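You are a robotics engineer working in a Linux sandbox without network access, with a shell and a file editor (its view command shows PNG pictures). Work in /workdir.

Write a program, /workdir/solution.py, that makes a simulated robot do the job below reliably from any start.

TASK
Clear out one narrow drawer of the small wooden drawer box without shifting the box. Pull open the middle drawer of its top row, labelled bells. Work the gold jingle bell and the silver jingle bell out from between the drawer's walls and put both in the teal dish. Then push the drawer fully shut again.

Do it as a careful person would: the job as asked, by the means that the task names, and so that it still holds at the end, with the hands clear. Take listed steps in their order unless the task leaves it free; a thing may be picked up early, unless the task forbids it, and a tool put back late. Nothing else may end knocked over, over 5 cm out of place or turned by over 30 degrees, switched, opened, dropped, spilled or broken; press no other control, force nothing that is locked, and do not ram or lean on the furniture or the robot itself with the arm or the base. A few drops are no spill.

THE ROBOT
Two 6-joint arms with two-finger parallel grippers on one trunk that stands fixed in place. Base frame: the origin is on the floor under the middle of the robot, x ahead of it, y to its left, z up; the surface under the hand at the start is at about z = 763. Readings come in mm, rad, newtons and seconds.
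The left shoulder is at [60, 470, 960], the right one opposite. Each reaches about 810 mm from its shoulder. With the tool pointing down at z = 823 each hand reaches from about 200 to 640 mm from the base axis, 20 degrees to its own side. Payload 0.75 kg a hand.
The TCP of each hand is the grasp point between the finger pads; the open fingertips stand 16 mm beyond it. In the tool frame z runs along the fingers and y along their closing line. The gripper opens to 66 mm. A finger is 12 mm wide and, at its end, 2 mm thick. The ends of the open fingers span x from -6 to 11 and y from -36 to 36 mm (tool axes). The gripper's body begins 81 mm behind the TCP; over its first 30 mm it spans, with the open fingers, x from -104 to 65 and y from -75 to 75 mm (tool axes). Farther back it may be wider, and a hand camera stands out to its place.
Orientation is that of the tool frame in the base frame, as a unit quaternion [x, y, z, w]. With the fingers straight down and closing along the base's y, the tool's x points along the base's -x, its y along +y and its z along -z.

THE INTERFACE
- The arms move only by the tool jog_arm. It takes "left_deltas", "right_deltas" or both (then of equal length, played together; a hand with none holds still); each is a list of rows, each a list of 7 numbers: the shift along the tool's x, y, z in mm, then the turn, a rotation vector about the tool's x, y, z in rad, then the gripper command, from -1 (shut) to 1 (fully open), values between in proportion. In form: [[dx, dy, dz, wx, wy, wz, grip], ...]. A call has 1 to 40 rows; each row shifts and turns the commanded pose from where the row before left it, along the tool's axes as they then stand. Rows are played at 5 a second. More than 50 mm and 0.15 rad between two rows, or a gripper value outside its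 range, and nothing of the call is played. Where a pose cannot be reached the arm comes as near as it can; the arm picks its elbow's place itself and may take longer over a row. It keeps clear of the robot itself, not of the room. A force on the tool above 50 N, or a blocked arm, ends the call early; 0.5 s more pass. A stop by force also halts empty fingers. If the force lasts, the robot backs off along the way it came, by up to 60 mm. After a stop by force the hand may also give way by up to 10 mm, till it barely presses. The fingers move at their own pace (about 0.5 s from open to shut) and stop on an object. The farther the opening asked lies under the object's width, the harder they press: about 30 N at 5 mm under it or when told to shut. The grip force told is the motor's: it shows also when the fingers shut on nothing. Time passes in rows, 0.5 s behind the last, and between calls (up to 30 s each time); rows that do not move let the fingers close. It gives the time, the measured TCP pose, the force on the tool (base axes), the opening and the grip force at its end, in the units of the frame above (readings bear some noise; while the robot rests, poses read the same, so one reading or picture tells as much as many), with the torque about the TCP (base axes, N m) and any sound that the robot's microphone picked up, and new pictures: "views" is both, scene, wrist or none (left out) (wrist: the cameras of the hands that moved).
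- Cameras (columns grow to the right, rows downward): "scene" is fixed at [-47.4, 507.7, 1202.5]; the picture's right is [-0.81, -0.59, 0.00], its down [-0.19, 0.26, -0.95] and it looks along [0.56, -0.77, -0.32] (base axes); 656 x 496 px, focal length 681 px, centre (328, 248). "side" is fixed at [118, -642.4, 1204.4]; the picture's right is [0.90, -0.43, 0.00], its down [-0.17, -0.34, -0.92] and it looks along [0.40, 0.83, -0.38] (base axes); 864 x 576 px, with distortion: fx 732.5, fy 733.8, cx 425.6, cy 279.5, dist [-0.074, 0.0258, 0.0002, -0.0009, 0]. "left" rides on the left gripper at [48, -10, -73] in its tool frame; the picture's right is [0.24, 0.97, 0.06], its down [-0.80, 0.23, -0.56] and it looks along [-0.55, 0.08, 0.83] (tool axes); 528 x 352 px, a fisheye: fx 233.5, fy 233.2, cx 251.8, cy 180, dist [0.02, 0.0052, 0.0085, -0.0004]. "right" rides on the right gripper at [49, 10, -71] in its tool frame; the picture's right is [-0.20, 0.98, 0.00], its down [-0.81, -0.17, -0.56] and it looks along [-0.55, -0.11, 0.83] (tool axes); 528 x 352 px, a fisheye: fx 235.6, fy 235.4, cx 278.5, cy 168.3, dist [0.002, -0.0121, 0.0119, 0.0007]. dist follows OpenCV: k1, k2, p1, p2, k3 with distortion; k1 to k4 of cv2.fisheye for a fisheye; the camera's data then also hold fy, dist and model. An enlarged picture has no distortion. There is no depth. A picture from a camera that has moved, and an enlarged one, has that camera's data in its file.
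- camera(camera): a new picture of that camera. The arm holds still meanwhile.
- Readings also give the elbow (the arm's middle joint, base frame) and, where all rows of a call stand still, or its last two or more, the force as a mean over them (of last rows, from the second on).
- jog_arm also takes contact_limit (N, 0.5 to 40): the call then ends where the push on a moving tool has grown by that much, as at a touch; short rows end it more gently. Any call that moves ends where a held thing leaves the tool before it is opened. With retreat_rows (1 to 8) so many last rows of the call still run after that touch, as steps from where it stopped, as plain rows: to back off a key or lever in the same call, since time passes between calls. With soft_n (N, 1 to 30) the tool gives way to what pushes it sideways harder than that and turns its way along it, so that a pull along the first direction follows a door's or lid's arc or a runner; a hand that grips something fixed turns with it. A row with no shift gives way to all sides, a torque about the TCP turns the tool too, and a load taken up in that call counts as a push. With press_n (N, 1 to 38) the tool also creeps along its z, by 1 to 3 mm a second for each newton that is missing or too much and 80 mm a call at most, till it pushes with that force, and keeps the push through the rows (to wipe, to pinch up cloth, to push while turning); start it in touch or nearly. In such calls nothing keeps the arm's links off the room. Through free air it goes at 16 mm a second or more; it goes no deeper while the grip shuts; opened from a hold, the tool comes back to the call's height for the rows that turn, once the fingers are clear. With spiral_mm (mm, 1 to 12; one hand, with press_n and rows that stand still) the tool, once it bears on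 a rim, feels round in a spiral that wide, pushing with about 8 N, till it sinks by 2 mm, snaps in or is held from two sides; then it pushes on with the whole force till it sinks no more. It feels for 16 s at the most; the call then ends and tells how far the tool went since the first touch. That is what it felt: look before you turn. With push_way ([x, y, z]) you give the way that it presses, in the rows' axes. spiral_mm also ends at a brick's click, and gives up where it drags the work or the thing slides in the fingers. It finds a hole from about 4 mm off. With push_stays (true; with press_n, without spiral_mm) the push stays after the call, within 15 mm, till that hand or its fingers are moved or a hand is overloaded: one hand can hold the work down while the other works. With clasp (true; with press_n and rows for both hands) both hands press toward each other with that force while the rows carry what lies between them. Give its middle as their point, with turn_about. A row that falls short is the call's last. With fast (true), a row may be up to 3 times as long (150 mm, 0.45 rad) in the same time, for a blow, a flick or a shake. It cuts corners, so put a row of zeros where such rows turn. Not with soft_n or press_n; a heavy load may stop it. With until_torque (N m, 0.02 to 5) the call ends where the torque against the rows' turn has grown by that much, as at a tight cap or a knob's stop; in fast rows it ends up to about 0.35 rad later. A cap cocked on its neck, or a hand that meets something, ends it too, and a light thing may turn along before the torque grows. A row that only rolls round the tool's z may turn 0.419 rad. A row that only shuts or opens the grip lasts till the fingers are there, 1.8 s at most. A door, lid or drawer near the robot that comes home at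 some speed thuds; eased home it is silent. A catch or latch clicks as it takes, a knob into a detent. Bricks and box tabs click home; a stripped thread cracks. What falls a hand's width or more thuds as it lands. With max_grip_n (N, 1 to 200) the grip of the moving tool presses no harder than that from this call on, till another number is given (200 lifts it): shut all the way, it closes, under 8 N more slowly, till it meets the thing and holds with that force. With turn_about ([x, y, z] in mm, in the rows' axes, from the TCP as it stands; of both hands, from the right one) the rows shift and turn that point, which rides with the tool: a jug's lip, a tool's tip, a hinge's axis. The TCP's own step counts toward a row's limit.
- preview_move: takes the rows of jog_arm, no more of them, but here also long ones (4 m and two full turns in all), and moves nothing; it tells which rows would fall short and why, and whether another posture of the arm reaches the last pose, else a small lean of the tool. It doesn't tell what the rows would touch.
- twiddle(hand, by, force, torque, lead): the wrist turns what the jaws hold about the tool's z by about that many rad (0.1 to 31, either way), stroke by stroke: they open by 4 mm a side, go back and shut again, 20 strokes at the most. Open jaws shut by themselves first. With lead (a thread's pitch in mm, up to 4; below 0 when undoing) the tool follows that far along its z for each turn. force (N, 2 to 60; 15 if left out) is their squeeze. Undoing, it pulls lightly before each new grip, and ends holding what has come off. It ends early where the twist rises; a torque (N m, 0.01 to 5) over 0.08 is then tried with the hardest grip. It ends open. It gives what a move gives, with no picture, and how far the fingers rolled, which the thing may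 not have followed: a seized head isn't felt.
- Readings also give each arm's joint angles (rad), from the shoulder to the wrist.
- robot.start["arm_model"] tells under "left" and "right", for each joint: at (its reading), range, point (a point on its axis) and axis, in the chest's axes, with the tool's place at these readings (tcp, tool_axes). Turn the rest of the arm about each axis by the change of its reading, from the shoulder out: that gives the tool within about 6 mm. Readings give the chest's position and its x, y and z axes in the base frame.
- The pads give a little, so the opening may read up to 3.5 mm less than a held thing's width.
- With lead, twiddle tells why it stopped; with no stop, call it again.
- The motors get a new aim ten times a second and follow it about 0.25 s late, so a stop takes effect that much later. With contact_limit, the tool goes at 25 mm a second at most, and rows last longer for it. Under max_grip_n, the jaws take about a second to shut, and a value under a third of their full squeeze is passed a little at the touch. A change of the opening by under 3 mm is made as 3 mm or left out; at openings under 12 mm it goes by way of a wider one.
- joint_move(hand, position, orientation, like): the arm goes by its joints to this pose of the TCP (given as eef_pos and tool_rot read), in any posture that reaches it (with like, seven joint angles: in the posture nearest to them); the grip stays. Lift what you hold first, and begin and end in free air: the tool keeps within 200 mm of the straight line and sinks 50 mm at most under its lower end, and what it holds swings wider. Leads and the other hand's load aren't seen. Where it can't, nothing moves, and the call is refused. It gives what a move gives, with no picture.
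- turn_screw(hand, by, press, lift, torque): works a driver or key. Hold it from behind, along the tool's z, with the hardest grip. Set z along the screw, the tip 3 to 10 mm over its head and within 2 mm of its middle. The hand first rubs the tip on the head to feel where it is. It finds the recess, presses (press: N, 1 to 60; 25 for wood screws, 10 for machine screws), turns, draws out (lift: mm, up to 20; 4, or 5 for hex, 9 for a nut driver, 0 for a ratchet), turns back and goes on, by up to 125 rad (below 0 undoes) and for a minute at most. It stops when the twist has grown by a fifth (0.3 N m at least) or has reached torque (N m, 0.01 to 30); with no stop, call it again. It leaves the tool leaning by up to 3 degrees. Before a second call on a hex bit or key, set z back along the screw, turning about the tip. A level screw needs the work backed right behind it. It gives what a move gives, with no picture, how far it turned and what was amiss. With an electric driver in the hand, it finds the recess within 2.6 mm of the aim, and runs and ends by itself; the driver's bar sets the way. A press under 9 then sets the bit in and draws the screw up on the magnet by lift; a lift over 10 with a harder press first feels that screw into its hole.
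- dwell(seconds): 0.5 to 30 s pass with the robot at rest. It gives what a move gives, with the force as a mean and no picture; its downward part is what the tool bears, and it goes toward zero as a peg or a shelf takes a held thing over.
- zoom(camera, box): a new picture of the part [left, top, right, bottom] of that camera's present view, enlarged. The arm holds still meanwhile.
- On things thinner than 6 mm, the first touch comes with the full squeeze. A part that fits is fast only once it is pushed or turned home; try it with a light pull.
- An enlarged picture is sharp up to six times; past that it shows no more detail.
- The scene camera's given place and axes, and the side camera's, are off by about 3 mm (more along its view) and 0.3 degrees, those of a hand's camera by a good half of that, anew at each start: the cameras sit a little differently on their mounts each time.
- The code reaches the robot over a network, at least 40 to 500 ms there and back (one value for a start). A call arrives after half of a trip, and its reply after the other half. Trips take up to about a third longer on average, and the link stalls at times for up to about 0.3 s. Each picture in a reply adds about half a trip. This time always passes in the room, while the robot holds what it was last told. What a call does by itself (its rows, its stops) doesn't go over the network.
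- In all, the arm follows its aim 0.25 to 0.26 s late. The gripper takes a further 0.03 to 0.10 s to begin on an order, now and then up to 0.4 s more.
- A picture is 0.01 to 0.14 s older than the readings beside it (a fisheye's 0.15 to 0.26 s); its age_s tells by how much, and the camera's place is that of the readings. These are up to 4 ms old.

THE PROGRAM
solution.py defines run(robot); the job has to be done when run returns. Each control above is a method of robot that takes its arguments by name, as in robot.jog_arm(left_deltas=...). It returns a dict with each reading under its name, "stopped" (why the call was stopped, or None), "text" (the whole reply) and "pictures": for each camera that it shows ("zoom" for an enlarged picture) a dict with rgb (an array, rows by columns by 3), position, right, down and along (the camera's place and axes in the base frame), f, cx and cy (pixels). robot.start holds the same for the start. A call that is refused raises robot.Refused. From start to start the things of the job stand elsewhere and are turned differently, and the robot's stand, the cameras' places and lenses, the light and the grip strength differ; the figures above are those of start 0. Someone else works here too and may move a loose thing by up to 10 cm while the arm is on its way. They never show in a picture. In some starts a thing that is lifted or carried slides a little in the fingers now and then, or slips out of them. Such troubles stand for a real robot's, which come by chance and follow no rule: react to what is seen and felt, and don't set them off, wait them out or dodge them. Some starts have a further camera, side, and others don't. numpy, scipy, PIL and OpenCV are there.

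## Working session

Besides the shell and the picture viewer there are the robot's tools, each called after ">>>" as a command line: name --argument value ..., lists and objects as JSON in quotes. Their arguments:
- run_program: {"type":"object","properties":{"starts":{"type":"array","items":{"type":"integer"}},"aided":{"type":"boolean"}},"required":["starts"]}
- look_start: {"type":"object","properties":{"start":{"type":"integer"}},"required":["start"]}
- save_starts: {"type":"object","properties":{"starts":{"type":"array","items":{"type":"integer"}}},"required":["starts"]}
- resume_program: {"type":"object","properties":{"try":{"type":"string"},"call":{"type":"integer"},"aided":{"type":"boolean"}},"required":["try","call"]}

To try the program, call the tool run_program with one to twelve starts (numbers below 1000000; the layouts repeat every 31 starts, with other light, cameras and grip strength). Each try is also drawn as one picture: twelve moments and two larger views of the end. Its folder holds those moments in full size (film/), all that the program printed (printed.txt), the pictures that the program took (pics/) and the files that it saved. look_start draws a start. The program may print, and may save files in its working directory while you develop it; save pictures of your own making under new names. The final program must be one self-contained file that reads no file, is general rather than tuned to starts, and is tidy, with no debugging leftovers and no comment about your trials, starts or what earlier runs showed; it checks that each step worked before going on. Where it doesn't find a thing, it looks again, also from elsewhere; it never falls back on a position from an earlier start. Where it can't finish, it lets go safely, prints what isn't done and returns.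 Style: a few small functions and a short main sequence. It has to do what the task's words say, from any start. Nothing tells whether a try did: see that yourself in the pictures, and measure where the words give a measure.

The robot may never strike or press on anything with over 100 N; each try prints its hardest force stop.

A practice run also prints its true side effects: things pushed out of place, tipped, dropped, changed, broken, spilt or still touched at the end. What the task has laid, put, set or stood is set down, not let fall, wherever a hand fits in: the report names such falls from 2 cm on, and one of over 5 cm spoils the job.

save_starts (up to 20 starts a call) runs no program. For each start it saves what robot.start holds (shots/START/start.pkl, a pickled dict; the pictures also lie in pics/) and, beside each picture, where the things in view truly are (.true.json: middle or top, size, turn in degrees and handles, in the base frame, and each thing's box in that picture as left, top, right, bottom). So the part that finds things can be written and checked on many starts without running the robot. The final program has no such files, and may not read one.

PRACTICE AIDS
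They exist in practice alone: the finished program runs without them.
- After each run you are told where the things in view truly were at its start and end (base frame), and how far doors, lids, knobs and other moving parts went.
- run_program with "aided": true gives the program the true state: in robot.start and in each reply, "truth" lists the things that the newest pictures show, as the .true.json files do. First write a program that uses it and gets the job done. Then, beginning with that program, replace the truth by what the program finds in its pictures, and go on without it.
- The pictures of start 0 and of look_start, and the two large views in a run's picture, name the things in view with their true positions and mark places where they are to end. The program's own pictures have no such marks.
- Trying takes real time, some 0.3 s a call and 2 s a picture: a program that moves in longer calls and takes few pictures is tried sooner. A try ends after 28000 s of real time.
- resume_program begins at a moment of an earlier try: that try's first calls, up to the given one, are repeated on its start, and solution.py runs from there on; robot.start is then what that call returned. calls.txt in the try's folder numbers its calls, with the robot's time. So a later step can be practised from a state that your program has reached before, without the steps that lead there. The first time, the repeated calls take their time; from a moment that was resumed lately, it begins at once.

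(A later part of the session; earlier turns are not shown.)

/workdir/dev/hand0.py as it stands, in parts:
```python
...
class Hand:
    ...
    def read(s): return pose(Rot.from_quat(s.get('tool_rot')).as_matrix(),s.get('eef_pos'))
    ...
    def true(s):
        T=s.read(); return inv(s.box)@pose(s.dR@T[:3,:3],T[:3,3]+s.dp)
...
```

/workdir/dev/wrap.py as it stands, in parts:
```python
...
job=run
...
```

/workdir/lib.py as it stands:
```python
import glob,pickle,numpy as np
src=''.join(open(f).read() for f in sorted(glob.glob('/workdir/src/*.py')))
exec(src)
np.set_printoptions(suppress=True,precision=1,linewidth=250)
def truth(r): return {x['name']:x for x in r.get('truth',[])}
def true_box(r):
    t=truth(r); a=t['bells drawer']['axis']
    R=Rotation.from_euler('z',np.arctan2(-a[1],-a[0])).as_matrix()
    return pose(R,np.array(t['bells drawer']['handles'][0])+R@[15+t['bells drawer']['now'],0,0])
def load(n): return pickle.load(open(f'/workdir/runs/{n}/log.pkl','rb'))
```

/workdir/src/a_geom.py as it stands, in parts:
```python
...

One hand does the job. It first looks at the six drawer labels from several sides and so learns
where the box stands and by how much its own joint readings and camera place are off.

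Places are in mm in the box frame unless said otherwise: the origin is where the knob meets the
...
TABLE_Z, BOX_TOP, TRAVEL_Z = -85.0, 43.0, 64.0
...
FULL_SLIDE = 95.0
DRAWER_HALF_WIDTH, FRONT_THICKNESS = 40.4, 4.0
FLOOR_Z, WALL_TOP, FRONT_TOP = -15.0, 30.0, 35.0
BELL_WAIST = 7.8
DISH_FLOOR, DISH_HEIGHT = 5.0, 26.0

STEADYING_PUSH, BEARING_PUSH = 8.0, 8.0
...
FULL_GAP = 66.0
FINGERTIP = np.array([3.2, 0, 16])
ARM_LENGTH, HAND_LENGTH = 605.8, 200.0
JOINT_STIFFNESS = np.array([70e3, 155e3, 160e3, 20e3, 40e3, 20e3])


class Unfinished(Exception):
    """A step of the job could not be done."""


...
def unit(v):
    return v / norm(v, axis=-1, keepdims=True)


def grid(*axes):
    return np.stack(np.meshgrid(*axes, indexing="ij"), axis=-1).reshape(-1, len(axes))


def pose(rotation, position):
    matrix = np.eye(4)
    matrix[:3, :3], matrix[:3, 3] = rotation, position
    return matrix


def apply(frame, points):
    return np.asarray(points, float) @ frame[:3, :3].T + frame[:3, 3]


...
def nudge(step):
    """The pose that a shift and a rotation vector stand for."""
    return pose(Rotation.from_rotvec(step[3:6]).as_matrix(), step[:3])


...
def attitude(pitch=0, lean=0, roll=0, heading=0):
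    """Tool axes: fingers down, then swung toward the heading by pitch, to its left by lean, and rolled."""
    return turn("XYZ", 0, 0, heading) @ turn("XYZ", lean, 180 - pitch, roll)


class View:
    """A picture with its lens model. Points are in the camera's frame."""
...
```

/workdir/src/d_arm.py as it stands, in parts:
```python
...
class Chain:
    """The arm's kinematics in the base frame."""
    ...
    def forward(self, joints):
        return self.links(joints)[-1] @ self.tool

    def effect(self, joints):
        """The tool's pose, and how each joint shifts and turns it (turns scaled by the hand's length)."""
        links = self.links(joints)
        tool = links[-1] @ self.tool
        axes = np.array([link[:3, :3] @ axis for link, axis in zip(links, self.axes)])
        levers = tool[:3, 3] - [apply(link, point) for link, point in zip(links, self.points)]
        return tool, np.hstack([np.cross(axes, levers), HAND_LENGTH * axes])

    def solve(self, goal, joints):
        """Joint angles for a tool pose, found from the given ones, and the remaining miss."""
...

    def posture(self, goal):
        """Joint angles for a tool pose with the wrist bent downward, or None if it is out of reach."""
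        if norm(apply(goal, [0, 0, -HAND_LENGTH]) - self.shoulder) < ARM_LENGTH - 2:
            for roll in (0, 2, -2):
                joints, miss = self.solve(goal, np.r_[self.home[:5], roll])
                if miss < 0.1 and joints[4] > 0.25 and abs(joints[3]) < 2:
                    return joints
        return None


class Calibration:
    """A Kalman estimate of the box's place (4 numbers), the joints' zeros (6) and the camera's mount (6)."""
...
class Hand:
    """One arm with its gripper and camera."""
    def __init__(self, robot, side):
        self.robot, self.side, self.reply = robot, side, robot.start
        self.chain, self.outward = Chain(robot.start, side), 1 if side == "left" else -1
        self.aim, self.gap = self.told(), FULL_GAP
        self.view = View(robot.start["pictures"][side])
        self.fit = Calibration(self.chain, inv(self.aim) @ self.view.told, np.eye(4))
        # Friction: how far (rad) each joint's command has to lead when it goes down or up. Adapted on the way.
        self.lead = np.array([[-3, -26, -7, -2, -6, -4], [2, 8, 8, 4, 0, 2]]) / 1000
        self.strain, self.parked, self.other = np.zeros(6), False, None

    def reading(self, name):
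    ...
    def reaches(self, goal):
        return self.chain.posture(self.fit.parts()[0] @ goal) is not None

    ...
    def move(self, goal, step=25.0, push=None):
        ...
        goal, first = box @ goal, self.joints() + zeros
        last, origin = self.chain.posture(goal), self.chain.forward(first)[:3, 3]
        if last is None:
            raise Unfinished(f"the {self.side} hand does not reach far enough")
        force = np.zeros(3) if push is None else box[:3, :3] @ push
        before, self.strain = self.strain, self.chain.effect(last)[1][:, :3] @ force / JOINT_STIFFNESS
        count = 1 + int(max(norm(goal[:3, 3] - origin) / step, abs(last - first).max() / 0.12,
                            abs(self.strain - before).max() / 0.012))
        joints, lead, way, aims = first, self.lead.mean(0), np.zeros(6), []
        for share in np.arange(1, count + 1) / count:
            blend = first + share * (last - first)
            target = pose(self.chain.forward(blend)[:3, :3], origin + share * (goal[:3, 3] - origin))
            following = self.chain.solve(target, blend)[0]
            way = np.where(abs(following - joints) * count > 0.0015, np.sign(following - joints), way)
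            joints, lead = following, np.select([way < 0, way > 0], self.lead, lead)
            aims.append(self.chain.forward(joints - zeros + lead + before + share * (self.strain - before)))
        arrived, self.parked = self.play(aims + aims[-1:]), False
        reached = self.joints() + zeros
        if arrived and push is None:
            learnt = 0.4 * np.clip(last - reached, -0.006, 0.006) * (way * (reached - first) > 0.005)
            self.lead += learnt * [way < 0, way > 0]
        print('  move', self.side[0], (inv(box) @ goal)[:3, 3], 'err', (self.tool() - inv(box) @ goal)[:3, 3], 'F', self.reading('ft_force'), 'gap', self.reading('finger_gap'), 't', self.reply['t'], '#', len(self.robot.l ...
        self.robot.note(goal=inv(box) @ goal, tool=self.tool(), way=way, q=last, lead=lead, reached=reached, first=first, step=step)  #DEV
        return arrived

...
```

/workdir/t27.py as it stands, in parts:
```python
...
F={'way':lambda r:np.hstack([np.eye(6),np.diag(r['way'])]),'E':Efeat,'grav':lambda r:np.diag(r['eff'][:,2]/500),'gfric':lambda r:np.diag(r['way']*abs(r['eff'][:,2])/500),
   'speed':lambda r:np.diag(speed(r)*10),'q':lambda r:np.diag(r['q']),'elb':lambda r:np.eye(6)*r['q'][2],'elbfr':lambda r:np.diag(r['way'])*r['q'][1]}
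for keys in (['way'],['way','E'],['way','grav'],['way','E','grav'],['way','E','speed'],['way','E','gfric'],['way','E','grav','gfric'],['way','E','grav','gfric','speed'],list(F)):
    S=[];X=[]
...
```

```bash
cd /workdir && cat > t28.py <<'E'
from lib import *
D=pickle.load(open('v/moves.pkl','rb'))
for name,side,rows in D:
    if (name,side) not in (('013_start29','left'),('013_start12','right')): continue
    for j in (2,4):
      for w in (-1,1):
        R=sorted([(round(r['q'][j],2),int(round((r['lead']+r['miss'])[j]*1000)),int(r['step'])) for r in rows if not r['contact'] and r['moved'][j] and r['way'][j]==w])
        print(name,'J',j+1,w,' '.join('%.2f:%d/%d'%x for x in R[::max(1,len(R)//32)]))
E
python3 t28.py
```

```text
013_start12 J 3 -1 0.58:17/5 0.62:5/12 0.63:16/5 0.66:14/12 0.71:-14/25 0.71:10/25 0.79:-7/35 0.92:-8/5 0.93:15/5 0.94:-26/12 0.95:-8/12 1.09:-6/25 1.11:-8/35 1.11:-5/25 1.11:-4/35 1.11:-2/35 1.12:0/25 1.13:-11/25 1.22:3/5 1.27:-1/5 1.31:-9/35 1.41:-9/35 1.44:-13/35 1.44:-12/35 1.44:-8/35 1.44:-4/35 1.66:-8/35 1.76:-14/35 1.76:-4/35
013_start12 J 3 1 0.58:13/5 0.60:26/4 0.65:20/4 0.71:11/10 0.71:19/10 0.71:25/10 0.71:29/10 1.09:12/18 1.11:-10/25 1.12:16/25 1.13:8/18 1.20:-2/18 1.25:7/18 1.27:1/12 1.29:10/35 1.67:7/35 1.70:13/35 1.76:-3/35 1.76:5/35 1.76:11/35 1.77:9/35 2.03:-4/40 2.03:-2/40 2.03:-1/40 2.03:-1/40 2.03:0/40 2.03:2/40 2.03:6/40 2.03:8/40 2.03:8/40
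013_start12 J 5 -1 0.39:-4/35 0.69:-8/35 0.87:-8/35 0.91:-6/12 0.91:9/12 0.94:-9/25 0.95:-4/25 1.01:-6/35 1.02:-6/35 1.02:-5/35 1.02:3/35 1.04:-7/35 1.21:-15/4 1.21:-8/5 1.22:-19/5 1.22:-14/12 1.23:-17/12 1.29:-14/10 1.32:2/12 1.39:-2/18 1.50:-4/12 1.57:4/18
013_start12 J 5 1 0.75:-2/35 0.93:-16/5 0.94:2/5 0.96:2/35 1.22:-5/4 1.27:-9/10 1.27:2/25 1.29:-19/10 1.29:-12/25 1.33:-1/35 1.33:4/35 1.33:8/35 1.34:-1/5 1.34:7/35 1.37:2/35 1.52:-3/5 1.55:-1/40 1.55:1/40 1.55:4/40 1.55:4/40 1.55:8/40 1.55:8/40 1.55:10/40 1.55:10/40 1.55:13/40 1.55:14/40 1.62:3/18 1.62:3/25 1.79:1/25 1.79:2/18
013_start29 J 3 -1 0.37:134/35 0.50:25/25 0.59:2/25 0.69:18/4 0.71:-10/18 0.71:-6/25 0.71:-4/10 0.71:-3/25 0.71:1/10 0.71:1/25 0.71:5/25 0.71:8/25 0.71:9/25 0.71:10/18 0.71:11/25 0.71:14/25 0.71:15/18 0.71:17/10 0.71:21/10 0.74:-13/35 0.74:-9/35 0.74:-5/35 0.74:-2/5 0.74:-1/35 0.74:6/35 0.75:16/5 0.76:1/5 0.76:8/4 0.77:18/4 0.78:15/4 0.84:2/25 0.85:2/25 1.22:-11/35 1.39:-10/35 1.55:-14/25 1.72:-9/25
013_start29 J 3 1 0.68:16/12 0.70:25/5 0.71:11/18 0.74:1/5 0.74:17/12 0.75:12/12 0.75:18/4 0.75:26/12 0.76:5/12 0.76:9/12 0.76:12/12 0.76:17/5 0.76:19/12 0.76:22/12 0.77:-4/12 0.77:1/12 0.77:6/5 0.77:11/5 0.77:16/4 0.77:22/5 0.77:31/12 0.82:20/18 0.88:21/12 0.89:16/5 0.94:18/18 0.96:14/18 1.26:10/35 1.26:14/35 1.26:14/35 1.26:15/35 1.26:20/35 1.34:8/35 1.76:3/35 1.85:10/35 2.01:7/35 2.04:-1/40 2.04:0/40 2.04:1/40 2.04:3/40 2.04:4/40 2.04:5/40
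013_start29 J 5 -1 0.27:-13/35 0.54:-9/18 0.56:-20/18 0.59:-7/4 0.60:-11/8 0.62:-7/25 0.73:-10/18 0.76:-12/18 0.93:-9/18 0.96:-17/35 0.96:-12/35 0.96:-11/35 0.96:-10/35 0.96:-8/35 1.01:-7/35 1.19:-16/12 1.28:1/5 1.29:-20/5 1.29:-12/4 1.29:-11/5 1.29:-1/4 1.30:-21/5 1.30:-13/5 1.30:4/5 1.31:-20/12 1.31:-14/5 1.31:-12/12 1.31:-10/5 1.31:-9/12 1.31:-6/5 1.32:-11/12 1.32:-3/12 1.32:7/12 1.33:-6/12 1.34:-19/12 1.34:-16/12 1.34:-9/12 1.39:-11/5 1.43:-12/12
013_start29 J 5 1 0.67:1/8 0.73:-2/25 0.75:-1/25 0.76:-1/25 0.88:-12/5 1.20:-15/25 1.28:-9/5 1.29:-4/5 1.30:-1/5 1.30:0/5 1.30:7/5 1.31:-8/5 1.32:-5/4 1.32:-3/5 1.32:3/4 1.33:-13/4 1.33:-4/5 1.33:-1/5 1.33:5/5 1.40:-17/10 1.41:-11/10 1.41:-6/25 1.43:-9/10 1.43:-7/25 1.43:-2/10 1.44:-40/35 1.44:-13/18 1.44:-7/25 1.44:0/25 1.44:2/25 1.44:4/25 1.45:-71/35 1.45:-7/18 1.45:-4/25 1.45:5/25 1.45:8/25 1.55:-14/10 1.55:6/40 1.55:6/40 1.55:8/40 1.55:9/40 1.55:9/40 1.55:12/40 1.55:15/40
```

```bash
cd /workdir && python3 - <<'E'
s=open('t27.py').read()
s=s.replace("for keys in (","""F['T']=lambda r:inv(r['eff'].T)[:,:3]@r['tool'][:3,:3]
F['Et']=lambda r:inv(r['eff'].T)[:,:3]*r['i']/200
F['wr']=lambda r:np.hstack([np.diag(np.cross(r['eff'][:,3:]/200,r['tool'][:3,a])[:,2]) for a in (0,1)])
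F['sin']=lambda r:np.hstack([np.eye(6)*np.sin(r['q'][5]),np.eye(6)*np.cos(r['q'][5])])
F['cross']=lambda r:np.hstack([np.eye(6)*r['way'][1],np.eye(6)*r['way'][2],np.eye(6)*r['way'][4]])
for keys in [['way','E','grav',k] for k in ('T','Et','wr','sin','cross')]:#""")
open('t29.py','w').write(s)
E
python3 t29.py; python3 - <<'E'
import sys; sys.path.insert(0,'/workdir')
from lib import *
D=pickle.load(open('/workdir/v/moves.pkl','rb'))
for name,side,rows in D:
    if (name,side)==('013_start29','left'):
        for r in [r for r in rows if 0.68<r['q'][2]<0.8 and not r['contact']][:34]:
            print(r['i'],r['step'],r['way'].astype(int),((r['lead']+r['miss'])*1000).round(),(r['q']*100).round(),(1000*(r['q']-r['first']))[[1,2,4]].round())
E
```

```text
['way', 'E', 'grav', 'T'] [2.4 4.5 7.6 3.8 5.  4.6]
['way', 'E', 'grav', 'Et'] [2.3 4.5 7.4 3.6 5.  4.6]
['way', 'E', 'grav', 'wr'] [2.2 4.5 7.7 3.7 5.  4.8]
['way', 'E', 'grav', 'sin'] [2.1 4.6 7.7 3.7 5.  4.7]
['way', 'E', 'grav', 'cross'] [2.2 4.6 7.6 3.7 5.1 4.7]
63 35 [ 1  1 -1 -1  1 -1] [  1.   9. -13.  -2.   5.  -7.] [  75.   84.   74.   -6.  143. -237.] [ 1299. -1297.  -115.]
75 35 [ 1  1 -1  1  1 -1] [ 0.  5. -5.  6.  5. -5.] [  75.   84.   74.   -3.  143. -238.] [ 1294. -1302.  -110.]
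81 25.0 [-1  1 -1  1  1  1] [-3. -3.  9.  2. -6.  2.] [ 59.  87.  71.  31. 141. 200.] [ 280. -540.  442.]
83 12 [ 1  1  1  1 -1 -1] [ -0.   0.  17.   5. -12.  -9.] [ 61.  93.  74.  32. 131. 200.] [  55.   42. -107.]
84 5 [ 1  1  1  1 -1 -1] [  1.  -7.  20.   6. -20.  -9.] [ 62.  96.  74.  32. 129. 200.] [ 24.   7. -31.]
85 5 [ 0 -1  1  1 -1 -1] [ -1. -35.  18.   3. -11.  -7.] [ 62.  96.  74.  32. 129. 200.] [ -9.  10. -11.]
86 5 [ 0 -1  1  1  0 -1] [ -1. -32.   1.   1.   4.  -2.] [ 62.  96.  74.  32. 129. 200.] [-10.   8.   0.]
87 5 [ 0 -1 -1  1  1  0] [ -1. -32.   2.   3.  -4.  -4.] [ 62.  96.  74.  32. 129. 200.] [-8. -9.  8.]
93 4 [-1 -1  1  1  1 -1] [ -4. -47.  22.   2.  -6.  -6.] [ 61.  95.  74.  32. 130. 200.] [-39.  16.  34.]
94 10 [-1 -1 -1  1  1  1] [ -4. -52.  17.   3. -11.  -5.] [ 59.  87.  71.  31. 141. 200.] [-101.  -10.  100.]
95 10 [-1 -1  1  1 -1 -1] [ -3. -49.  24.   0. -13.  -3.] [ 59.  87.  71.  31. 141. 200.] [-25.  20. -11.]
112 35 [ 1  1 -1  1  1 -1] [ 3.  5. -9.  2.  2. -6.] [  75.   84.   74.   -3.  143. -238.] [ 1312. -1312.  -102.]
118 25.0 [-1  1 -1  1  1  1] [-4. -4. 11.  3. -8. -2.] [ 67.  85.  71.   6. 140. 217.] [ 270. -537.  443.]
120 12 [ 1  1  1  1 -1 -1] [-0.  1. 17.  3. -9. -7.] [ 67.  91.  74.   6. 131. 217.] [  55.   44. -102.]
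121 5 [ 0  1  1  1 -1 -1] [-1.  5.  7.  2.  1. -5.] [ 67.  94.  74.   6. 128. 217.] [ 29.   4. -22.]
122 5 [ 0  1 -1  1  1 -1] [ 0.  1. -2.  1.  5. -4.] [ 67.  94.  74.   6. 128. 217.] [ 5. -8. 14.]
123 5 [ 0  0  0  0  1 -1] [ -0. -15.  12.   1.  -9.  -4.] [ 67.  94.  74.   6. 128. 217.] [-1. -1.  5.]
124 5 [ 0  1  1  1 -1 -1] [-0. -3. 19.  3. -7. -3.] [ 67.  94.  74.   6. 128. 217.] [  2.   6. -11.]
127 4 [-1 -1  1  0  1 -1] [ -4. -45.  18.   1.  -0.  -5.] [ 67.  92.  75.   6. 130. 217.] [-38.  11.  28.]
128 10 [-1 -1 -1  1  1 -1] [ -5. -54.  21.   1. -17.  -3.] [ 67.  85.  71.   6. 140. 217.] [-82. -26. 106.]
131 18 [-1  1  1 -1 -1  1] [-3. -2. 15.  5. -9. -3.] [102. 102.  73. -10.  93.  45.] [  20.  267. -290.]
133 12 [ 0  1  1  0 -1  1] [ -1.   1.  13.   5. -10.  -4.] [102. 107.  75. -11.  87.  46.] [ 45.  22. -64.]
136 5 [ 0 -1 -1  1  1 -1] [ -2. -55.  16.  10. -12.  -8.] [102. 106.  75. -11.  88.  46.] [-32.  -5.  35.]
148 35 [ 1  1 -1  1  1 -1] [  2.   7. -10.   1.   6.  -7.] [  75.   84.   74.   -3.  143. -238.] [ 1316. -1308.   -99.]
156 12 [-1  1  1  1 -1  1] [ -6.   2.  16.   5. -12.   2.] [ 67.  94.  68.  -2. 143. -98.] [  29.   84. -115.]
157 5 [-1  1  1  1 -1  1] [ -6.  -8.  25.   5. -19.  -1.] [ 67.  95.  70.  -2. 139. -98.] [ 20.  21. -37.]
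158 5 [-1 -1  1  1 -1 -1] [ -4. -44.  18.   2. -11.  -3.] [ 67.  95.  70.  -2. 139. -98.] [-9. 11. -8.]
161 4 [ 0 -1 -1 -1  1  0] [ -1. -50.  18.  -1. -10.   0.] [ 67.  94.  69.  -2. 141. -98.] [-24. -16.  44.]
163 18 [-1 -1  1  1 -1 -1] [ -5. -38.  11.   6.  -7. -11.] [  61.   85.   71.   18.  144. -119.] [ -65.  138. -115.]
164 12 [ 1  1  1  1 -1 -1] [ 0.  8.  5.  5. -2. -2.] [  63.   92.   77.   19.  131. -119.] [  79.   46. -122.]
165 4 [ 1  1 -1  1 -1  1] [  1.  -1.  18.   4. -14.  -1.] [  63.   94.   77.   19.  129. -119.] [ 33.  -9. -17.]
167 5 [-1 -1  1  0  1 -1] [ -4. -44.  18.   4.  -3.  -7.] [  63.   91.   77.   19.  132. -119.] [-37.   6.  33.]
168 25.0 [-1 -1 -1  0  1  1] [ -3. -31.   8.   2.  -7.  -4.] [  61.   85.   71.   18.  144. -119.] [-66. -47. 123.]
179 35 [ 1  1 -1  1  1 -1] [ 1.  3. -4. -0. -1. -4.] [  75.   84.   74.   -3.  143. -238.] [ 1317. -1312.  -102.]
```

```bash
cd /workdir && cat > t30.py <<'E'
from lib import *
from scipy.optimize import minimize
D=pickle.load(open('v/moves.pkl','rb')); data=[]
for name,side,rows in D:
    log=load(name); ch=Chain(log[0][2],side); q0=np.array(log[0][2][side+'_joint angles'])[ch.moving]; t0,e0=ch.effect(q0); R=[]
    for r in rows:
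        if r['contact'] or abs(r['miss']).max()>0.05: continue
        Ji=inv(r['eff'].T); d=r['tool'][:3,3]-t0[:3,3]
        E=-Ji@np.hstack([e0[:,:3]+np.cross(e0[:,3:]/200,d),e0[:,3:]]).T   # start lag -> needed lead
        reach=norm((apply(r['tool'],[0,0,-200])-ch.shoulder)[:2])/500
        R.append(dict(r,Ji=Ji[:,:3],E=E,reach=reach,tcp=abs(r['eff'][1,2])/500))
    data.append(R)
def A(r,key='reach'):
    w=np.hstack([np.diag((1-r['way'])/2),np.diag((1+r['way'])/2)])
    return np.hstack([w,w[:,[1,7,2,8]]*(r[key]-1),r['E'][:,[1,2,4]]])
sig=np.array([2,3,3,3.5,3.5,4.5])/1000
for key in ('tcp','reach'):
    X=[];C=[]
    for R in data:
        if len(R)<60: continue
        M=[];Y=[]
        for r in R:
            m=r['moved']
            if not m.any(): continue
            W=inv(np.linalg.cholesky((np.diag(sig**2)+0.4*r['Ji']@r['Ji'].T)[np.ix_(m,m)])); M.append(W@A(r,key)[m]); Y.append(W@(r['lead']+r['miss'])[m])
        x,res=np.linalg.lstsq(np.vstack(M),np.concatenate(Y),rcond=None)[:2]; X.append(x); C.append(res/sum(map(len,Y)))
    print(key,np.mean(C)); print(np.mean(X,0)*1000); print(np.std(X,0)*1000)
x0=np.mean(X,0); s0=np.std(X,0)
def evaluate(kind,gain=0.4,q=0.0):
    out=[]
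    for R in data:
        x=x0.copy(); P=np.diag(s0**2)
        for r in R:
            m=r['moved']; y=r['lead']+r['miss']; a=A(r); res=(y-a@x)*m
            if kind=='old': res=r['miss']*m
            if r['step']<=12 and m[[1,2,4]].all(): out.append(r['eff'][:,:3].T@res)
            if kind=='simple': x[:12]+=gain*(np.clip(res,-.006,.006)*[r['way']<0,r['way']>0]).ravel()
            if kind=='kal' and m.any():
                P[:12,:12]+=q**2*np.tile(np.eye(6),(2,2))
                K=P@a[m].T@inv(a[m]@P@a[m].T+(np.diag(sig**2)+0.4*r['Ji']@r['Ji'].T)[np.ix_(m,m)]); x=x+K@res[m]; P=P-K@a[m]@P
    out=np.array(out); print(kind,gain,q,len(out),'rms',np.sqrt((out**2).mean(0)).round(2).tolist(),'p95',np.percentile(abs(out),95,axis=0))
evaluate('old')
for g in (0,0.1,0.2,0.4): evaluate('simple',g)
for q in (0,0.0003,0.001): evaluate('kal',0,q)
E
python3 t30.py
```

```text
tcp 0.8540488209715189
[ -2.5 -39.4 -16.   -2.   -4.2  -3.7   2.3  -0.7  -0.2   1.9   4.    1.  -40.9 -17.8  11.2  -1.4 -11.5  -6.1   1.6]
[1.2 2.8 1.9 1.7 1.4 0.9 1.4 2.2 1.8 1.3 1.2 2.  3.7 6.4 8.8 2.8 2.7 3.3 1.7]
reach 0.8574339576009834
[ -2.5 -42.9 -14.8  -1.9  -4.2  -3.7   2.2  -2.2  -0.4   1.9   3.8   1.  -46.3 -13.4   9.1  -2.2 -11.5  -6.    1.4]
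[ 1.2  2.9  1.1  1.5  1.4  1.   1.4  2.3  1.8  1.3  0.9  1.9  5.   5.7 10.   4.   2.4  3.3  1.8]
old 0.4 0.0 239 rms [1.33, 1.15, 3.95] p95 [2.7 2.6 9. ]
simple 0 0.0 239 rms [1.12, 1.16, 1.99] p95 [2.2 2.3 3.9]
simple 0.1 0.0 239 rms [0.96, 0.9, 1.54] p95 [1.9 1.8 3.2]
simple 0.2 0.0 239 rms [0.99, 0.88, 1.59] p95 [2.  1.8 3.2]
simple 0.4 0.0 239 rms [1.07, 0.92, 1.74] p95 [2.1 1.9 3.5]
kal 0 0 239 rms [0.96, 0.89, 1.53] p95 [2.  1.7 3.7]
kal 0 0.0003 239 rms [0.91, 0.82, 1.52] p95 [2.  1.6 3.4]
kal 0 0.001 239 rms [0.93, 0.81, 1.51] p95 [2.  1.7 3.4]
```

```bash
cd /workdir && cat > t31.py <<'E'
from lib import *
log=load('013_start29'); side='left'; r=log[0][2]; ch=Chain(r,side)
told=lambda r: pose(Rotation.from_quat(r[side+'_tool_rot']).as_matrix(), r[side+'_eef_pos'])
q0=np.array(r[side+'_joint angles'])[ch.moving]; aim=ch.forward(ch.solve(told(r),q0)[0]+[0,-.0115,-.006,0,.0015,0])
for i,(n,k,r) in enumerate(log[:170]):
    if side+'_deltas' in k:
        q=np.array(r[side+'_joint angles'])[ch.moving]; path=[]
        for row in k[side+'_deltas']:
            aim=aim@nudge(np.array(row)); path.append(aim)
        if 118<=i<=128 or 156<=i<=168:
            c=np.array([ch.solve(a,q)[0] for a in path[-4:-1]])[:,[1,2,4]]*1000
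            print(i,len(path),'read',q[[1,2,4]]*1000,'ik',ch.solve(told(r),q)[0][[1,2,4]]*1000,'cmd',c[-1].round(),'cmd-read',(c[-1]-q[[1,2,4]]*1000).round(),'J3 cmd',c[:,1].round(),'F',r[side+'_ft_force'])
E
python3 t31.py
```

```text
118 39 read [ 855.  689. 1395.] ik [ 855.   691.4 1393. ] cmd [ 844.  685. 1393.] cmd-read [-11.  -4.  -2.] J3 cmd [727. 707. 685.] F [-24.4, 18.9, -4.5]
120 5 read [ 908.  733. 1285.] ik [ 908.3  732.4 1284.5] cmd [ 901.  734. 1283.] cmd-read [-7.  1. -2.] J3 cmd [717. 727. 734.] F [6.6, -4.8, 6.6]
121 5 read [ 932.  745. 1250.] ik [ 931.8  744.6 1248.9] cmd [ 929.  736. 1257.] cmd-read [-3. -9.  7.] J3 cmd [735. 736. 736.] F [6.3, -5.8, 7.0]
122 2 read [ 937.  740. 1257.] ik [ 938.   737.9 1257.6] cmd [ 931.  720. 1271.] cmd-read [ -6. -20.  14.] J3 cmd [720.] F [-27.0, 21.2, -3.5]
123 2 read [ 937.  724. 1279.] ik [ 934.8  730.5 1274.3] cmd [ 912.  727. 1273.] cmd-read [-25.   3.  -6.] J3 cmd [727.] F [1.1, -0.4, 0.1]
124 2 read [ 942.  731. 1260.] ik [ 942.   730.6 1258.7] cmd [ 931.  734. 1260.] cmd-read [-11.   3.  -0.] J3 cmd [734.] F [-2.2, 2.2, 2.9]
125 5 read [ 962.  723. 1253.] ik [ 963.4  721.8 1254.3] cmd [ 951.  730. 1242.] cmd-read [-11.   7. -11.] J3 cmd [729. 730. 730.] F [-3.7, 3.7, 4.4]
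126 2 read [ 963.  723. 1250.] ik [ 961.6  725.8 1248.1] cmd [ 951.  730. 1242.] cmd-read [-12.   7.  -8.] J3 cmd [730.] F [5.5, -5.2, 5.7]
127 6 read [ 930.  733. 1274.] ik [ 931.7  731.3 1276.4] cmd [ 878.  734. 1284.] cmd-read [-52.   1.  10.] J3 cmd [730. 732. 734.] F [26.7, -22.0, -1.9]
128 7 read [ 864.  684. 1398.] ik [ 863.9  683.3 1398.6] cmd [ 803.  687. 1390.] cmd-read [-61.   3.  -8.] J3 cmd [704. 697. 687.] F [-3.8, 2.6, -9.4]
156 5 read [ 934.  672. 1407.] ik [ 934.4  672.5 1406.7] cmd [ 930.  671. 1404.] cmd-read [-4. -1. -3.] J3 cmd [635. 654. 671.] F [4.9, -6.0, 6.3]
157 5 read [ 962.  686. 1375.] ik [ 963.3  683.2 1377.5] cmd [ 948.  691. 1367.] cmd-read [-14.   5.  -8.] J3 cmd [681. 686. 691.] F [-13.0, 9.5, 2.5]
158 2 read [ 958.  691. 1368.] ik [ 958.6  692.6 1367.1] cmd [ 907.  694. 1364.] cmd-read [-51.   3.  -4.] J3 cmd [694.] F [29.3, -25.3, 0.1]
159 5 read [ 970.  698. 1346.] ik [ 969.8  700.6 1344. ] cmd [ 961.  704. 1340.] cmd-read [-9.  6. -6.] J3 cmd [699. 701. 704.] F [2.5, -3.6, 5.8]
160 2 read [ 970.  698. 1346.] ik [ 969.3  701.7 1343.5] cmd [ 961.  704. 1340.] cmd-read [-9.  6. -6.] J3 cmd [704.] F [-4.4, 1.7, 4.1]
161 6 read [ 956.  670. 1396.] ik [ 955.6  672.5 1393. ] cmd [ 898.  673. 1391.] cmd-read [-58.   3.  -5.] J3 cmd [680. 677. 673.] F [8.4, -7.1, -6.1]
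162 7 read [ 916.  562. 1536.] ik [ 913.8  568.8 1532.1] cmd [ 861.  571. 1528.] cmd-read [-55.   9.  -8.] J3 cmd [612. 593. 571.] F [27.0, -21.5, 3.2]
163 3 read [ 845.  710. 1415.] ik [ 843.   714.6 1412.1] cmd [ 797.  710. 1412.] cmd-read [-48.  -0.  -3.] J3 cmd [634. 710.] F [30.9, -21.5, 3.9]
164 7 read [ 913.  771. 1283.] ik [ 912.4  771.6 1281.7] cmd [ 912.  762. 1286.] cmd-read [-1. -9.  3.] J3 cmd [755. 759. 762.] F [6.4, -4.9, 6.4]
165 6 read [ 948.  752. 1272.] ik [ 947.1  754.2 1270.3] cmd [ 938.  757. 1264.] cmd-read [-10.   5.  -8.] J3 cmd [761. 759. 757.] F [-4.9, 5.3, 5.5]
166 2 read [ 948.  754. 1267.] ik [ 949.5  752.5 1267.5] cmd [ 938.  757. 1264.] cmd-read [-10.   3.  -3.] J3 cmd [757.] F [8.4, -5.9, 5.6]
167 5 read [ 916.  752. 1297.] ik [ 914.9  754.1 1294.6] cmd [ 863.  757. 1299.] cmd-read [-53.   5.   2.] J3 cmd [755. 756. 757.] F [26.7, -20.0, -0.8]
168 4 read [ 838.  709. 1419.] ik [ 837.   710.9 1417.6] cmd [ 799.  703. 1418.] cmd-read [-39.  -6.  -1.] J3 cmd [742. 726. 703.] F [-12.1, 7.1, -7.5]
```

```bash
cd /workdir && cp -r src dev/src_013 && python3 -c "import scipy; print(scipy.__version__)" && python3 - <<'E'
import re
def sub(f,a,b,cnt=1):
    s=open(f).read(); assert s.count(a)>=1,(f,a); open(f,'w').write(s.replace(a,b))
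f='src/a_geom.py'
sub(f,'''One hand does the job. It first looks at the six drawer labels from several sides and so learns
where the box stands and by how much its own joint readings and camera place are off.
''','''Each hand first looks at the six drawer labels from several sides and so learns where the box
stands and by how much its own joint readings and camera place are off. One hand then steadies the
box while the other works the knob. Each bell is taken by the hand that has most room for it.
''')
sub(f,'''DRAWER_HALF_WIDTH, FRONT_THICKNESS = 40.4, 4.0
FLOOR_Z, WALL_TOP, FRONT_TOP = -15.0, 30.0, 35.0
BELL_WAIST = 7.8
DISH_FLOOR, DISH_HEIGHT = 5.0, 26.0
''','''DRAWER_HALF_WIDTH, DRAWER_DEPTH, FRONT_THICKNESS = 40.4, 128.0, 4.0
FLOOR_Z, WALL_TOP, FRONT_TOP = -14.0, 30.0, 35.0
BELL_WAIST = 7.0
DISH_FLOOR, DISH_HEIGHT = 4.5, 26.0
''')
sub(f,'''JOINT_STIFFNESS = np.array([70e3, 155e3, 160e3, 20e3, 40e3, 20e3])
''','''JOINT_STIFFNESS = np.array([70e3, 155e3, 160e3, 20e3, 40e3, 20e3])
# How far (rad) each joint's command has to lead against friction and weight when it goes down or up,
# with the wrist 500 mm out from the shoulder, and what each further mm adds.
JOINT_LEAD = np.array([[-2.5, -43, -15, -2, -4, -3.5], [2, -2, -0.5, 2, 4, 1]]) / 1e3
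LEAD_PER_MM = np.array([[0, -92, 18, 0, 0, 0], [0, -27, -4, 0, 0, 0]]) / 1e6
''')
f='src/d_arm.py'
sub(f,'''        self.aim, self.gap = self.told(), FULL_GAP
        self.view = View(robot.start["pictures"][side])
        self.fit = Calibration(self.chain, inv(self.aim) @ self.view.told, np.eye(4))
        # Friction: how far (rad) each joint's command has to lead when it goes down or up. Adapted on the way.
        self.lead = np.array([[-3, -26, -7, -2, -6, -4], [2, 8, 8, 4, 0, 2]]) / 1000
        self.strain, self.parked, self.other = np.zeros(6), False, None
''','''        self.view = View(robot.start["pictures"][side])
        self.fit = Calibration(self.chain, inv(self.told()) @ self.view.told, np.eye(4))
        self.lead, self.strain = JOINT_LEAD.copy(), np.zeros(6)
        self.aim, self.gap = self.chain.forward(self.joints() + 0.55 * self.lead.mean(0)), FULL_GAP
        self.parked, self.other = False, None
''')
sub(f,'''        joints, lead, way, aims = first, self.lead.mean(0), np.zeros(6), []
''','''        joints, way, aims = first, np.zeros(6), []
''')
sub(f,'''            joints, lead = following, np.select([way < 0, way > 0], self.lead, lead)
''','''            leads = self.lead + LEAD_PER_MM * (norm(self.chain.stretch(target)[:2]) - 500)
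            joints, lead = following, np.select([way < 0, way > 0], leads, leads.mean(0))
''')
sub(f,'learnt = 0.4 *','learnt = 0.15 *')
sub(f,'''    def posture(self, goal):
        """Joint angles for a tool pose with the wrist bent downward, or None if it is out of reach."""
        if norm(apply(goal, [0, 0, -HAND_LENGTH]) - self.shoulder) < ARM_LENGTH - 2:
''','''    def stretch(self, tool):
        """The way from the shoulder to the wrist."""
        return apply(tool, [0, 0, -HAND_LENGTH]) - self.shoulder

    def posture(self, goal):
        """Joint angles for a tool pose with the wrist bent downward, or None if it is out of reach."""
        if norm(self.stretch(goal)) < ARM_LENGTH - 2:
''')
E
cat > src/e_plan.py <<'E'
# ---------------------------------------------------------------- finding room for the hand

Scene = namedtuple("Scene", "slide dish bells")
Plan = namedtuple("Plan", "merit hand tool hover point bell gap scene")


def hand_outline(gap):
    """Points on the fingers' edges, and with a margin round the gripper's body and cameras."""
    fingers = [[x, side * (gap / 2 + y), FINGERTIP[2] - back] for back in range(0, 72, 3) for side in (1, -1)
               for x in (-1.5 - 0.38 * back, 8.2 + 0.2 * back) for y in (0, min(0.6 + 0.44 * back, 27))]
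    body = grid([-35, 0, 35], np.r_[-85:85:9j], [-65, -110])
    cameras = grid([30, 68], [-30, 0, 30], [-53, -90]), grid([-110, -70, 35], [-40, 0, 40], [-95, -135, -175])
    return np.vstack([fingers, body, *cameras])


def clearance(points, scene):
    """How far points lie outside the box, the knobs, the open drawer, the dish's wall and the bells."""
    x, y, z = np.moveaxis(points, -1, 0)
    side, front, dish = DRAWER_HALF_WIDTH, -scene.slide, scene.dish
    blocks = [(-0.5, 136, -143, 143, FRONT_TOP + 1, BOX_TOP),
              (-0.5, 136, side, 143, -200, BOX_TOP),
              (-0.5, 136, -143, 143, -200, FLOOR_Z - 12),
              (front + DRAWER_DEPTH, 136, -143, 143, -200, BOX_TOP),
              (-21, 0, side, 102, -50, 10),
              (front - 21, front, -10, 10, -10, 10),
              (front - 10, front + FRONT_THICKNESS, -side, side + 4, -20, FRONT_TOP),
              (front, 0, side, side + 14, -20, WALL_TOP),
              (front, 0, -side, side, -45, FLOOR_Z - 12)]
    spaces = [np.max([near - x, x - far, inner - abs(y), abs(y) - outer, low - z, z - top - 1], axis=0)
              for near, far, inner, outer, low, top in blocks]
    beyond, above = np.hypot(x - dish[0], y - dish[1]) - dish[3], z - dish[2]
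    spaces.append(np.max([above - 3, beyond - 3, 0.8 * (0.7 * above - beyond - 2)], axis=0))
    return np.min(spaces + [norm(points - bell[:3], axis=-1) - bell[3] for bell in scene.bells], axis=0)


def arm_discomfort(wrists, axes):
    """A penalty for wrist places (from the shoulder) and tool axes that are near or past the arm's limits."""
    stretch, elbow_axis = norm(wrists, axis=1), unit(np.cross([0, 0, 1], wrists))
    droop = np.arccos(np.minimum(stretch / ARM_LENGTH, 1))[:, None]
    forearm = np.cos(droop) * unit(wrists) + np.sin(droop) * np.cross(elbow_axis, unit(wrists))
    wrist_axis = np.cross(forearm, axes[..., 2])
    excess = [0.05 * (stretch - ARM_LENGTH + 20), stretch - ARM_LENGTH + 7,
              100 * (0.35 - np.sum(wrist_axis * elbow_axis, axis=1)),
              100 * (-0.4 - np.sum(forearm * axes[..., 2], axis=1)),
              300 * (-0.94 - np.sum(unit(wrist_axis) * axes[..., 1], axis=1))]
    return np.maximum(excess, 0).sum(0)


def plan_reach(hand, bell, scene, held=None, spread=0):
    """The best way to have the fingers round a bell (x, y, z, radius).

    That is to take it there or, if it is held by an earlier plan, to set it down about spread mm from there.
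    """
    gap, heading, shoulder = 2 * bell[3] + 6.5, hand.heading(bell[:3]), hand.shoulder()
    outline, upright = hand_outline(gap), [0, 0, -1]
    hold = FINGERTIP + [[-3.5, 0, -6.5], [3.5, 0, -3]]
    if held is not None:
        outline = np.vstack([outline, held.point + bell[3] * unit(grid([-1, 0, 1], [-1, 0, 1], [-0.5, 0.5]))])
        upright, hold = held.tool[2, :3], np.array([held.point] * 2)

    def poses(choices):
        axes, point, aside = attitude(*choices[:3], heading), choices[3:6].T, choices[6:].T
        place = bell[:3] + aside - np.einsum("nij,nj->ni", axes, point)
        way_out = np.array([0, 0, 1]) if spread else axes[..., 2] / axes[:, 2, 2:]
        return axes, point, aside, place, place + way_out * (TRAVEL_Z - bell[2])

    def cost(choices):
        axes, point, aside, place, hover = poses(choices)
        points = outline @ axes.transpose(0, 2, 1) + place[:, None]
        return (np.logaddexp(0, (4 - clearance(points, scene).min(1)) / 1.5) * 1.5
                + np.maximum(bell[2] - BELL_WAIST + 0.5 - points[:, :FINGERTIP_POINTS, 2].min(1), 0) * 2
                + norm(axes[:, 2] - upright, axis=1) * 2
                + (point - FINGERTIP + [0, 0, 6.5]) ** 2 @ [0.15, 0, 0.25] * (held is None)
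                + abs(norm(aside[:, :2], axis=1) - spread) * 0.15 + aside[:, 2] * 0.4
                + sum(arm_discomfort(at - HAND_LENGTH * axes[..., 2] - shoulder, axes) for at in (place, hover)))

    slack = spread * np.array([[-1.2, 1.2], [-1.2, 1.2], [0, 0.4]])
    best = min((differential_evolution(cost, [(-35, 55), (-45, 45), (roll, roll + 90), *hold.T, *slack], popsize=14,
                                       maxiter=50, seed=0, polish=False, vectorized=True, updating="deferred")
                for roll in (-180, -90, 0, 90)), key=lambda result: result.fun)
    axes, point, _, place, hover = (part[0] for part in poses(best.x[:, None]))
    tool, hover = pose(axes, place), pose(axes, hover)
    merit = -best.fun if hand.reaches(tool) and hand.reaches(hover) else -99
    print('  plan', hand.side, bell, 'merit %.1f' % merit, best.x, 'room %.1f' % clearance(apply(tool, outline), scene).min())  #DEV
    return Plan(merit, hand, tool, hover, point, bell, gap, scene)


E
sed -i 's/points\[:, :FINGERTIP_POINTS, 2\]/points[:, :8, 2]/; s/"""Points on the fingers. edges, and with/"""Points on the fingers'"'"' edges (eight at the tips first), and with/' src/e_plan.py; cat t20.py | head -30; cat t12.py | head -20
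```

```text
1.16.1
from t12 import *
from functools import partial
class Rb: pass
for s in map(int,sys.argv[1:]):
    d,B,th=layout(s); r=Rb(); r.start=d; print('layout',s)
    dish=np.r_[apply(inv(B),th['sorting dish']['centre'])[:2],-59,46]
    for side in ('left','right'):
        h=Hand(r,side); h.fit=Calibration(h.chain,h.fit.told_mount,B)
        for b,o in (([36-95,28,-7.2,8],[61-95,-5,-7.2,8]),([62-95,-27,-7.2,9.5],[34-95,22,-7.2,9.5])):
            t=time.time(); p=plan_reach(h,np.array(b[:3]),FLOOR_Z,2*b[3]+6,partial(clearance,slide=95,dish=dish,bells=[np.array(o)]))
            q=plan_reach(h,np.r_[dish[:2],-72],-80,2*b[3]+6,partial(clearance,slide=95,dish=dish,bells=[]),p)
            print('     %.1fs'%(time.time()-t),[h.reaches(x) for x in (p.tool,p.hover,q.tool,q.hover)])
import pickle,sys,json,glob,time
from solution import *
def layout(s):
    d=pickle.load(open(f'shots/{s}/start.pkl','rb')); th={}
    for f in glob.glob(f'shots/{s}/pics/*.true.json'):
        for t in json.load(open(f))['things']: th[t['name']]=t
    d['truth']=list(th.values()); return d,true_box(d),th
if __name__=='__main__':
    A=grid(np.r_[-30:46:5],np.r_[-45:46:5],np.r_[-180:180:15])
    R=Rotation.from_euler('XYZ',np.c_[A[:,1],180-A[:,0],A[:,2]],degrees=True).as_matrix()
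    k=abs(R[:,2,1])<0.3; R=R[k]; A=A[k]; print(len(R))
    gap=25; P=hand_outline(gap)
    bells=[(x,y) for x in (22,30,45,62) for y in (-28,-15,0,15,28)]
    C=[];T=[];D=[]
    for x,y in bells:
        c=np.array([x-92,y,-7.3]); W=(P-[3.2,0,10.5])@R.transpose(0,2,1)+c
        up=np.maximum(FLOOR_Z+1.0-W[:,:8,2].min(1),0); W[...,2]+=up[:,None]
        C.append(box_clearance(W.astype(np.float32),92).min(1)); T.append(c+R@[-3.2,0,-10.5-200]+up[:,None]*[0,0,1]); D.append(up)
    C,T,D=map(np.array,(C,T,D))
    print(bells)
```

```bash
cd /workdir && sed -i 's/points\[:, :8, 2\]/points[..., 2]/; s/ (eight at the tips first),/,/' src/e_plan.py && cat >> lib.py <<'E'
import json,time,sys,io,contextlib
def layout(s):
    d=pickle.load(open(f'/workdir/shots/{s}/start.pkl','rb')); th={}
    for f in glob.glob(f'/workdir/shots/{s}/pics/*.true.json'):
        for t in json.load(open(f))['things']: th[t['name']]=t
    d['truth']=list(th.values()); return d,true_box(d),th
class Rb: pass
def hands_of(s):
    d,B,th=layout(s); r=Rb(); r.start=d; H=[]
    for side in ('left','right'):
        h=Hand(r,side); h.fit=Calibration(h.chain,h.fit.told_mount,B); H.append(h)
    return H,np.r_[apply(inv(B),th['sorting dish']['centre'])[:2],-59,46]
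def quiet(f,*a,**k):
    with contextlib.redirect_stdout(io.StringIO()): return f(*a,**k)
E
cat > t20.py <<'E'
from lib import *
for s in map(int,sys.argv[1:]):
    H,dish=hands_of(s); sc=Scene(94.5,dish,[]); print('layout',s); t=time.time()
    for x in (-80,-70,-15,0,10,22):
        row=[]
        for y in (-30,-15,0,15,30):
            p=max((quiet(plan_reach,h,np.array([x,y,-7,8.5]),sc) for h in H),key=lambda p:p.merit)
            row.append('%s%5.1f (%4.1f)'%(p.hand.side[0],p.merit,clearance(apply(p.tool,hand_outline(p.gap)),sc).min()))
        print('%4d'%x,*row)
    print('%.2fs a plan'%((time.time()-t)/60))
E
python3 t20.py 11 & python3 t20.py 2 > v/o.txt; wait; cat v/o.txt
```

```text
layout 11
 -80 r-10.5 (-6.3) r -9.3 (-4.2) r -6.9 (-0.1) r -7.7 ( 0.9) r-11.1 (-6.3)
 -70 r-10.6 (-6.4) r -7.5 (-2.1) r -3.2 ( 3.2) r -3.5 ( 4.8) r -9.2 (-2.9)
 -15 l-10.1 (-3.3) r -5.6 ( 1.2) r -3.1 ( 4.3) r -4.4 ( 3.6) r -7.9 (-2.5)
   0 r-10.6 (-5.3) r -6.1 ( 0.0) r -4.1 ( 1.6) r -5.4 ( 1.6) r -8.2 (-2.7)
  10 r-11.5 (-4.1) r -8.0 (-2.6) r -4.4 ( 1.6) r -8.1 (-2.6) r -8.4 (-2.8)
  22 r-14.5 (-7.8) r -9.3 (-3.1) r -8.2 (-2.7) r -8.4 (-2.5) r-11.0 (-4.1)
0.37s a plan
layout 2
 -80 l-10.4 (-6.3) l -4.5 ( 2.9) l -2.3 ( 4.2) l -6.2 (-0.5) l-10.3 (-6.3)
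 -70 l -8.4 (-1.2) l -3.1 ( 4.1) l -0.4 ( 6.1) l -4.3 ( 2.2) l -8.3 (-2.0)
 -15 l -7.4 (-2.6) l -4.0 ( 3.8) l -0.8 ( 5.6) l -4.7 ( 2.7) l -7.0 (-2.6)
   0 l -7.6 (-2.7) l -5.4 ( 1.5) l -3.7 ( 2.2) r -5.4 ( 1.5) l -8.0 (-3.2)
  10 l -8.4 (-2.7) l -7.7 (-2.5) l -4.4 ( 1.6) r -7.5 (-1.6) l -8.7 (-3.4)
  22 l-11.9 (-5.6) l -7.9 (-2.6) l -7.7 (-2.5) r -8.4 (-2.5) r-10.8 (-3.9)
0.39s a plan
```

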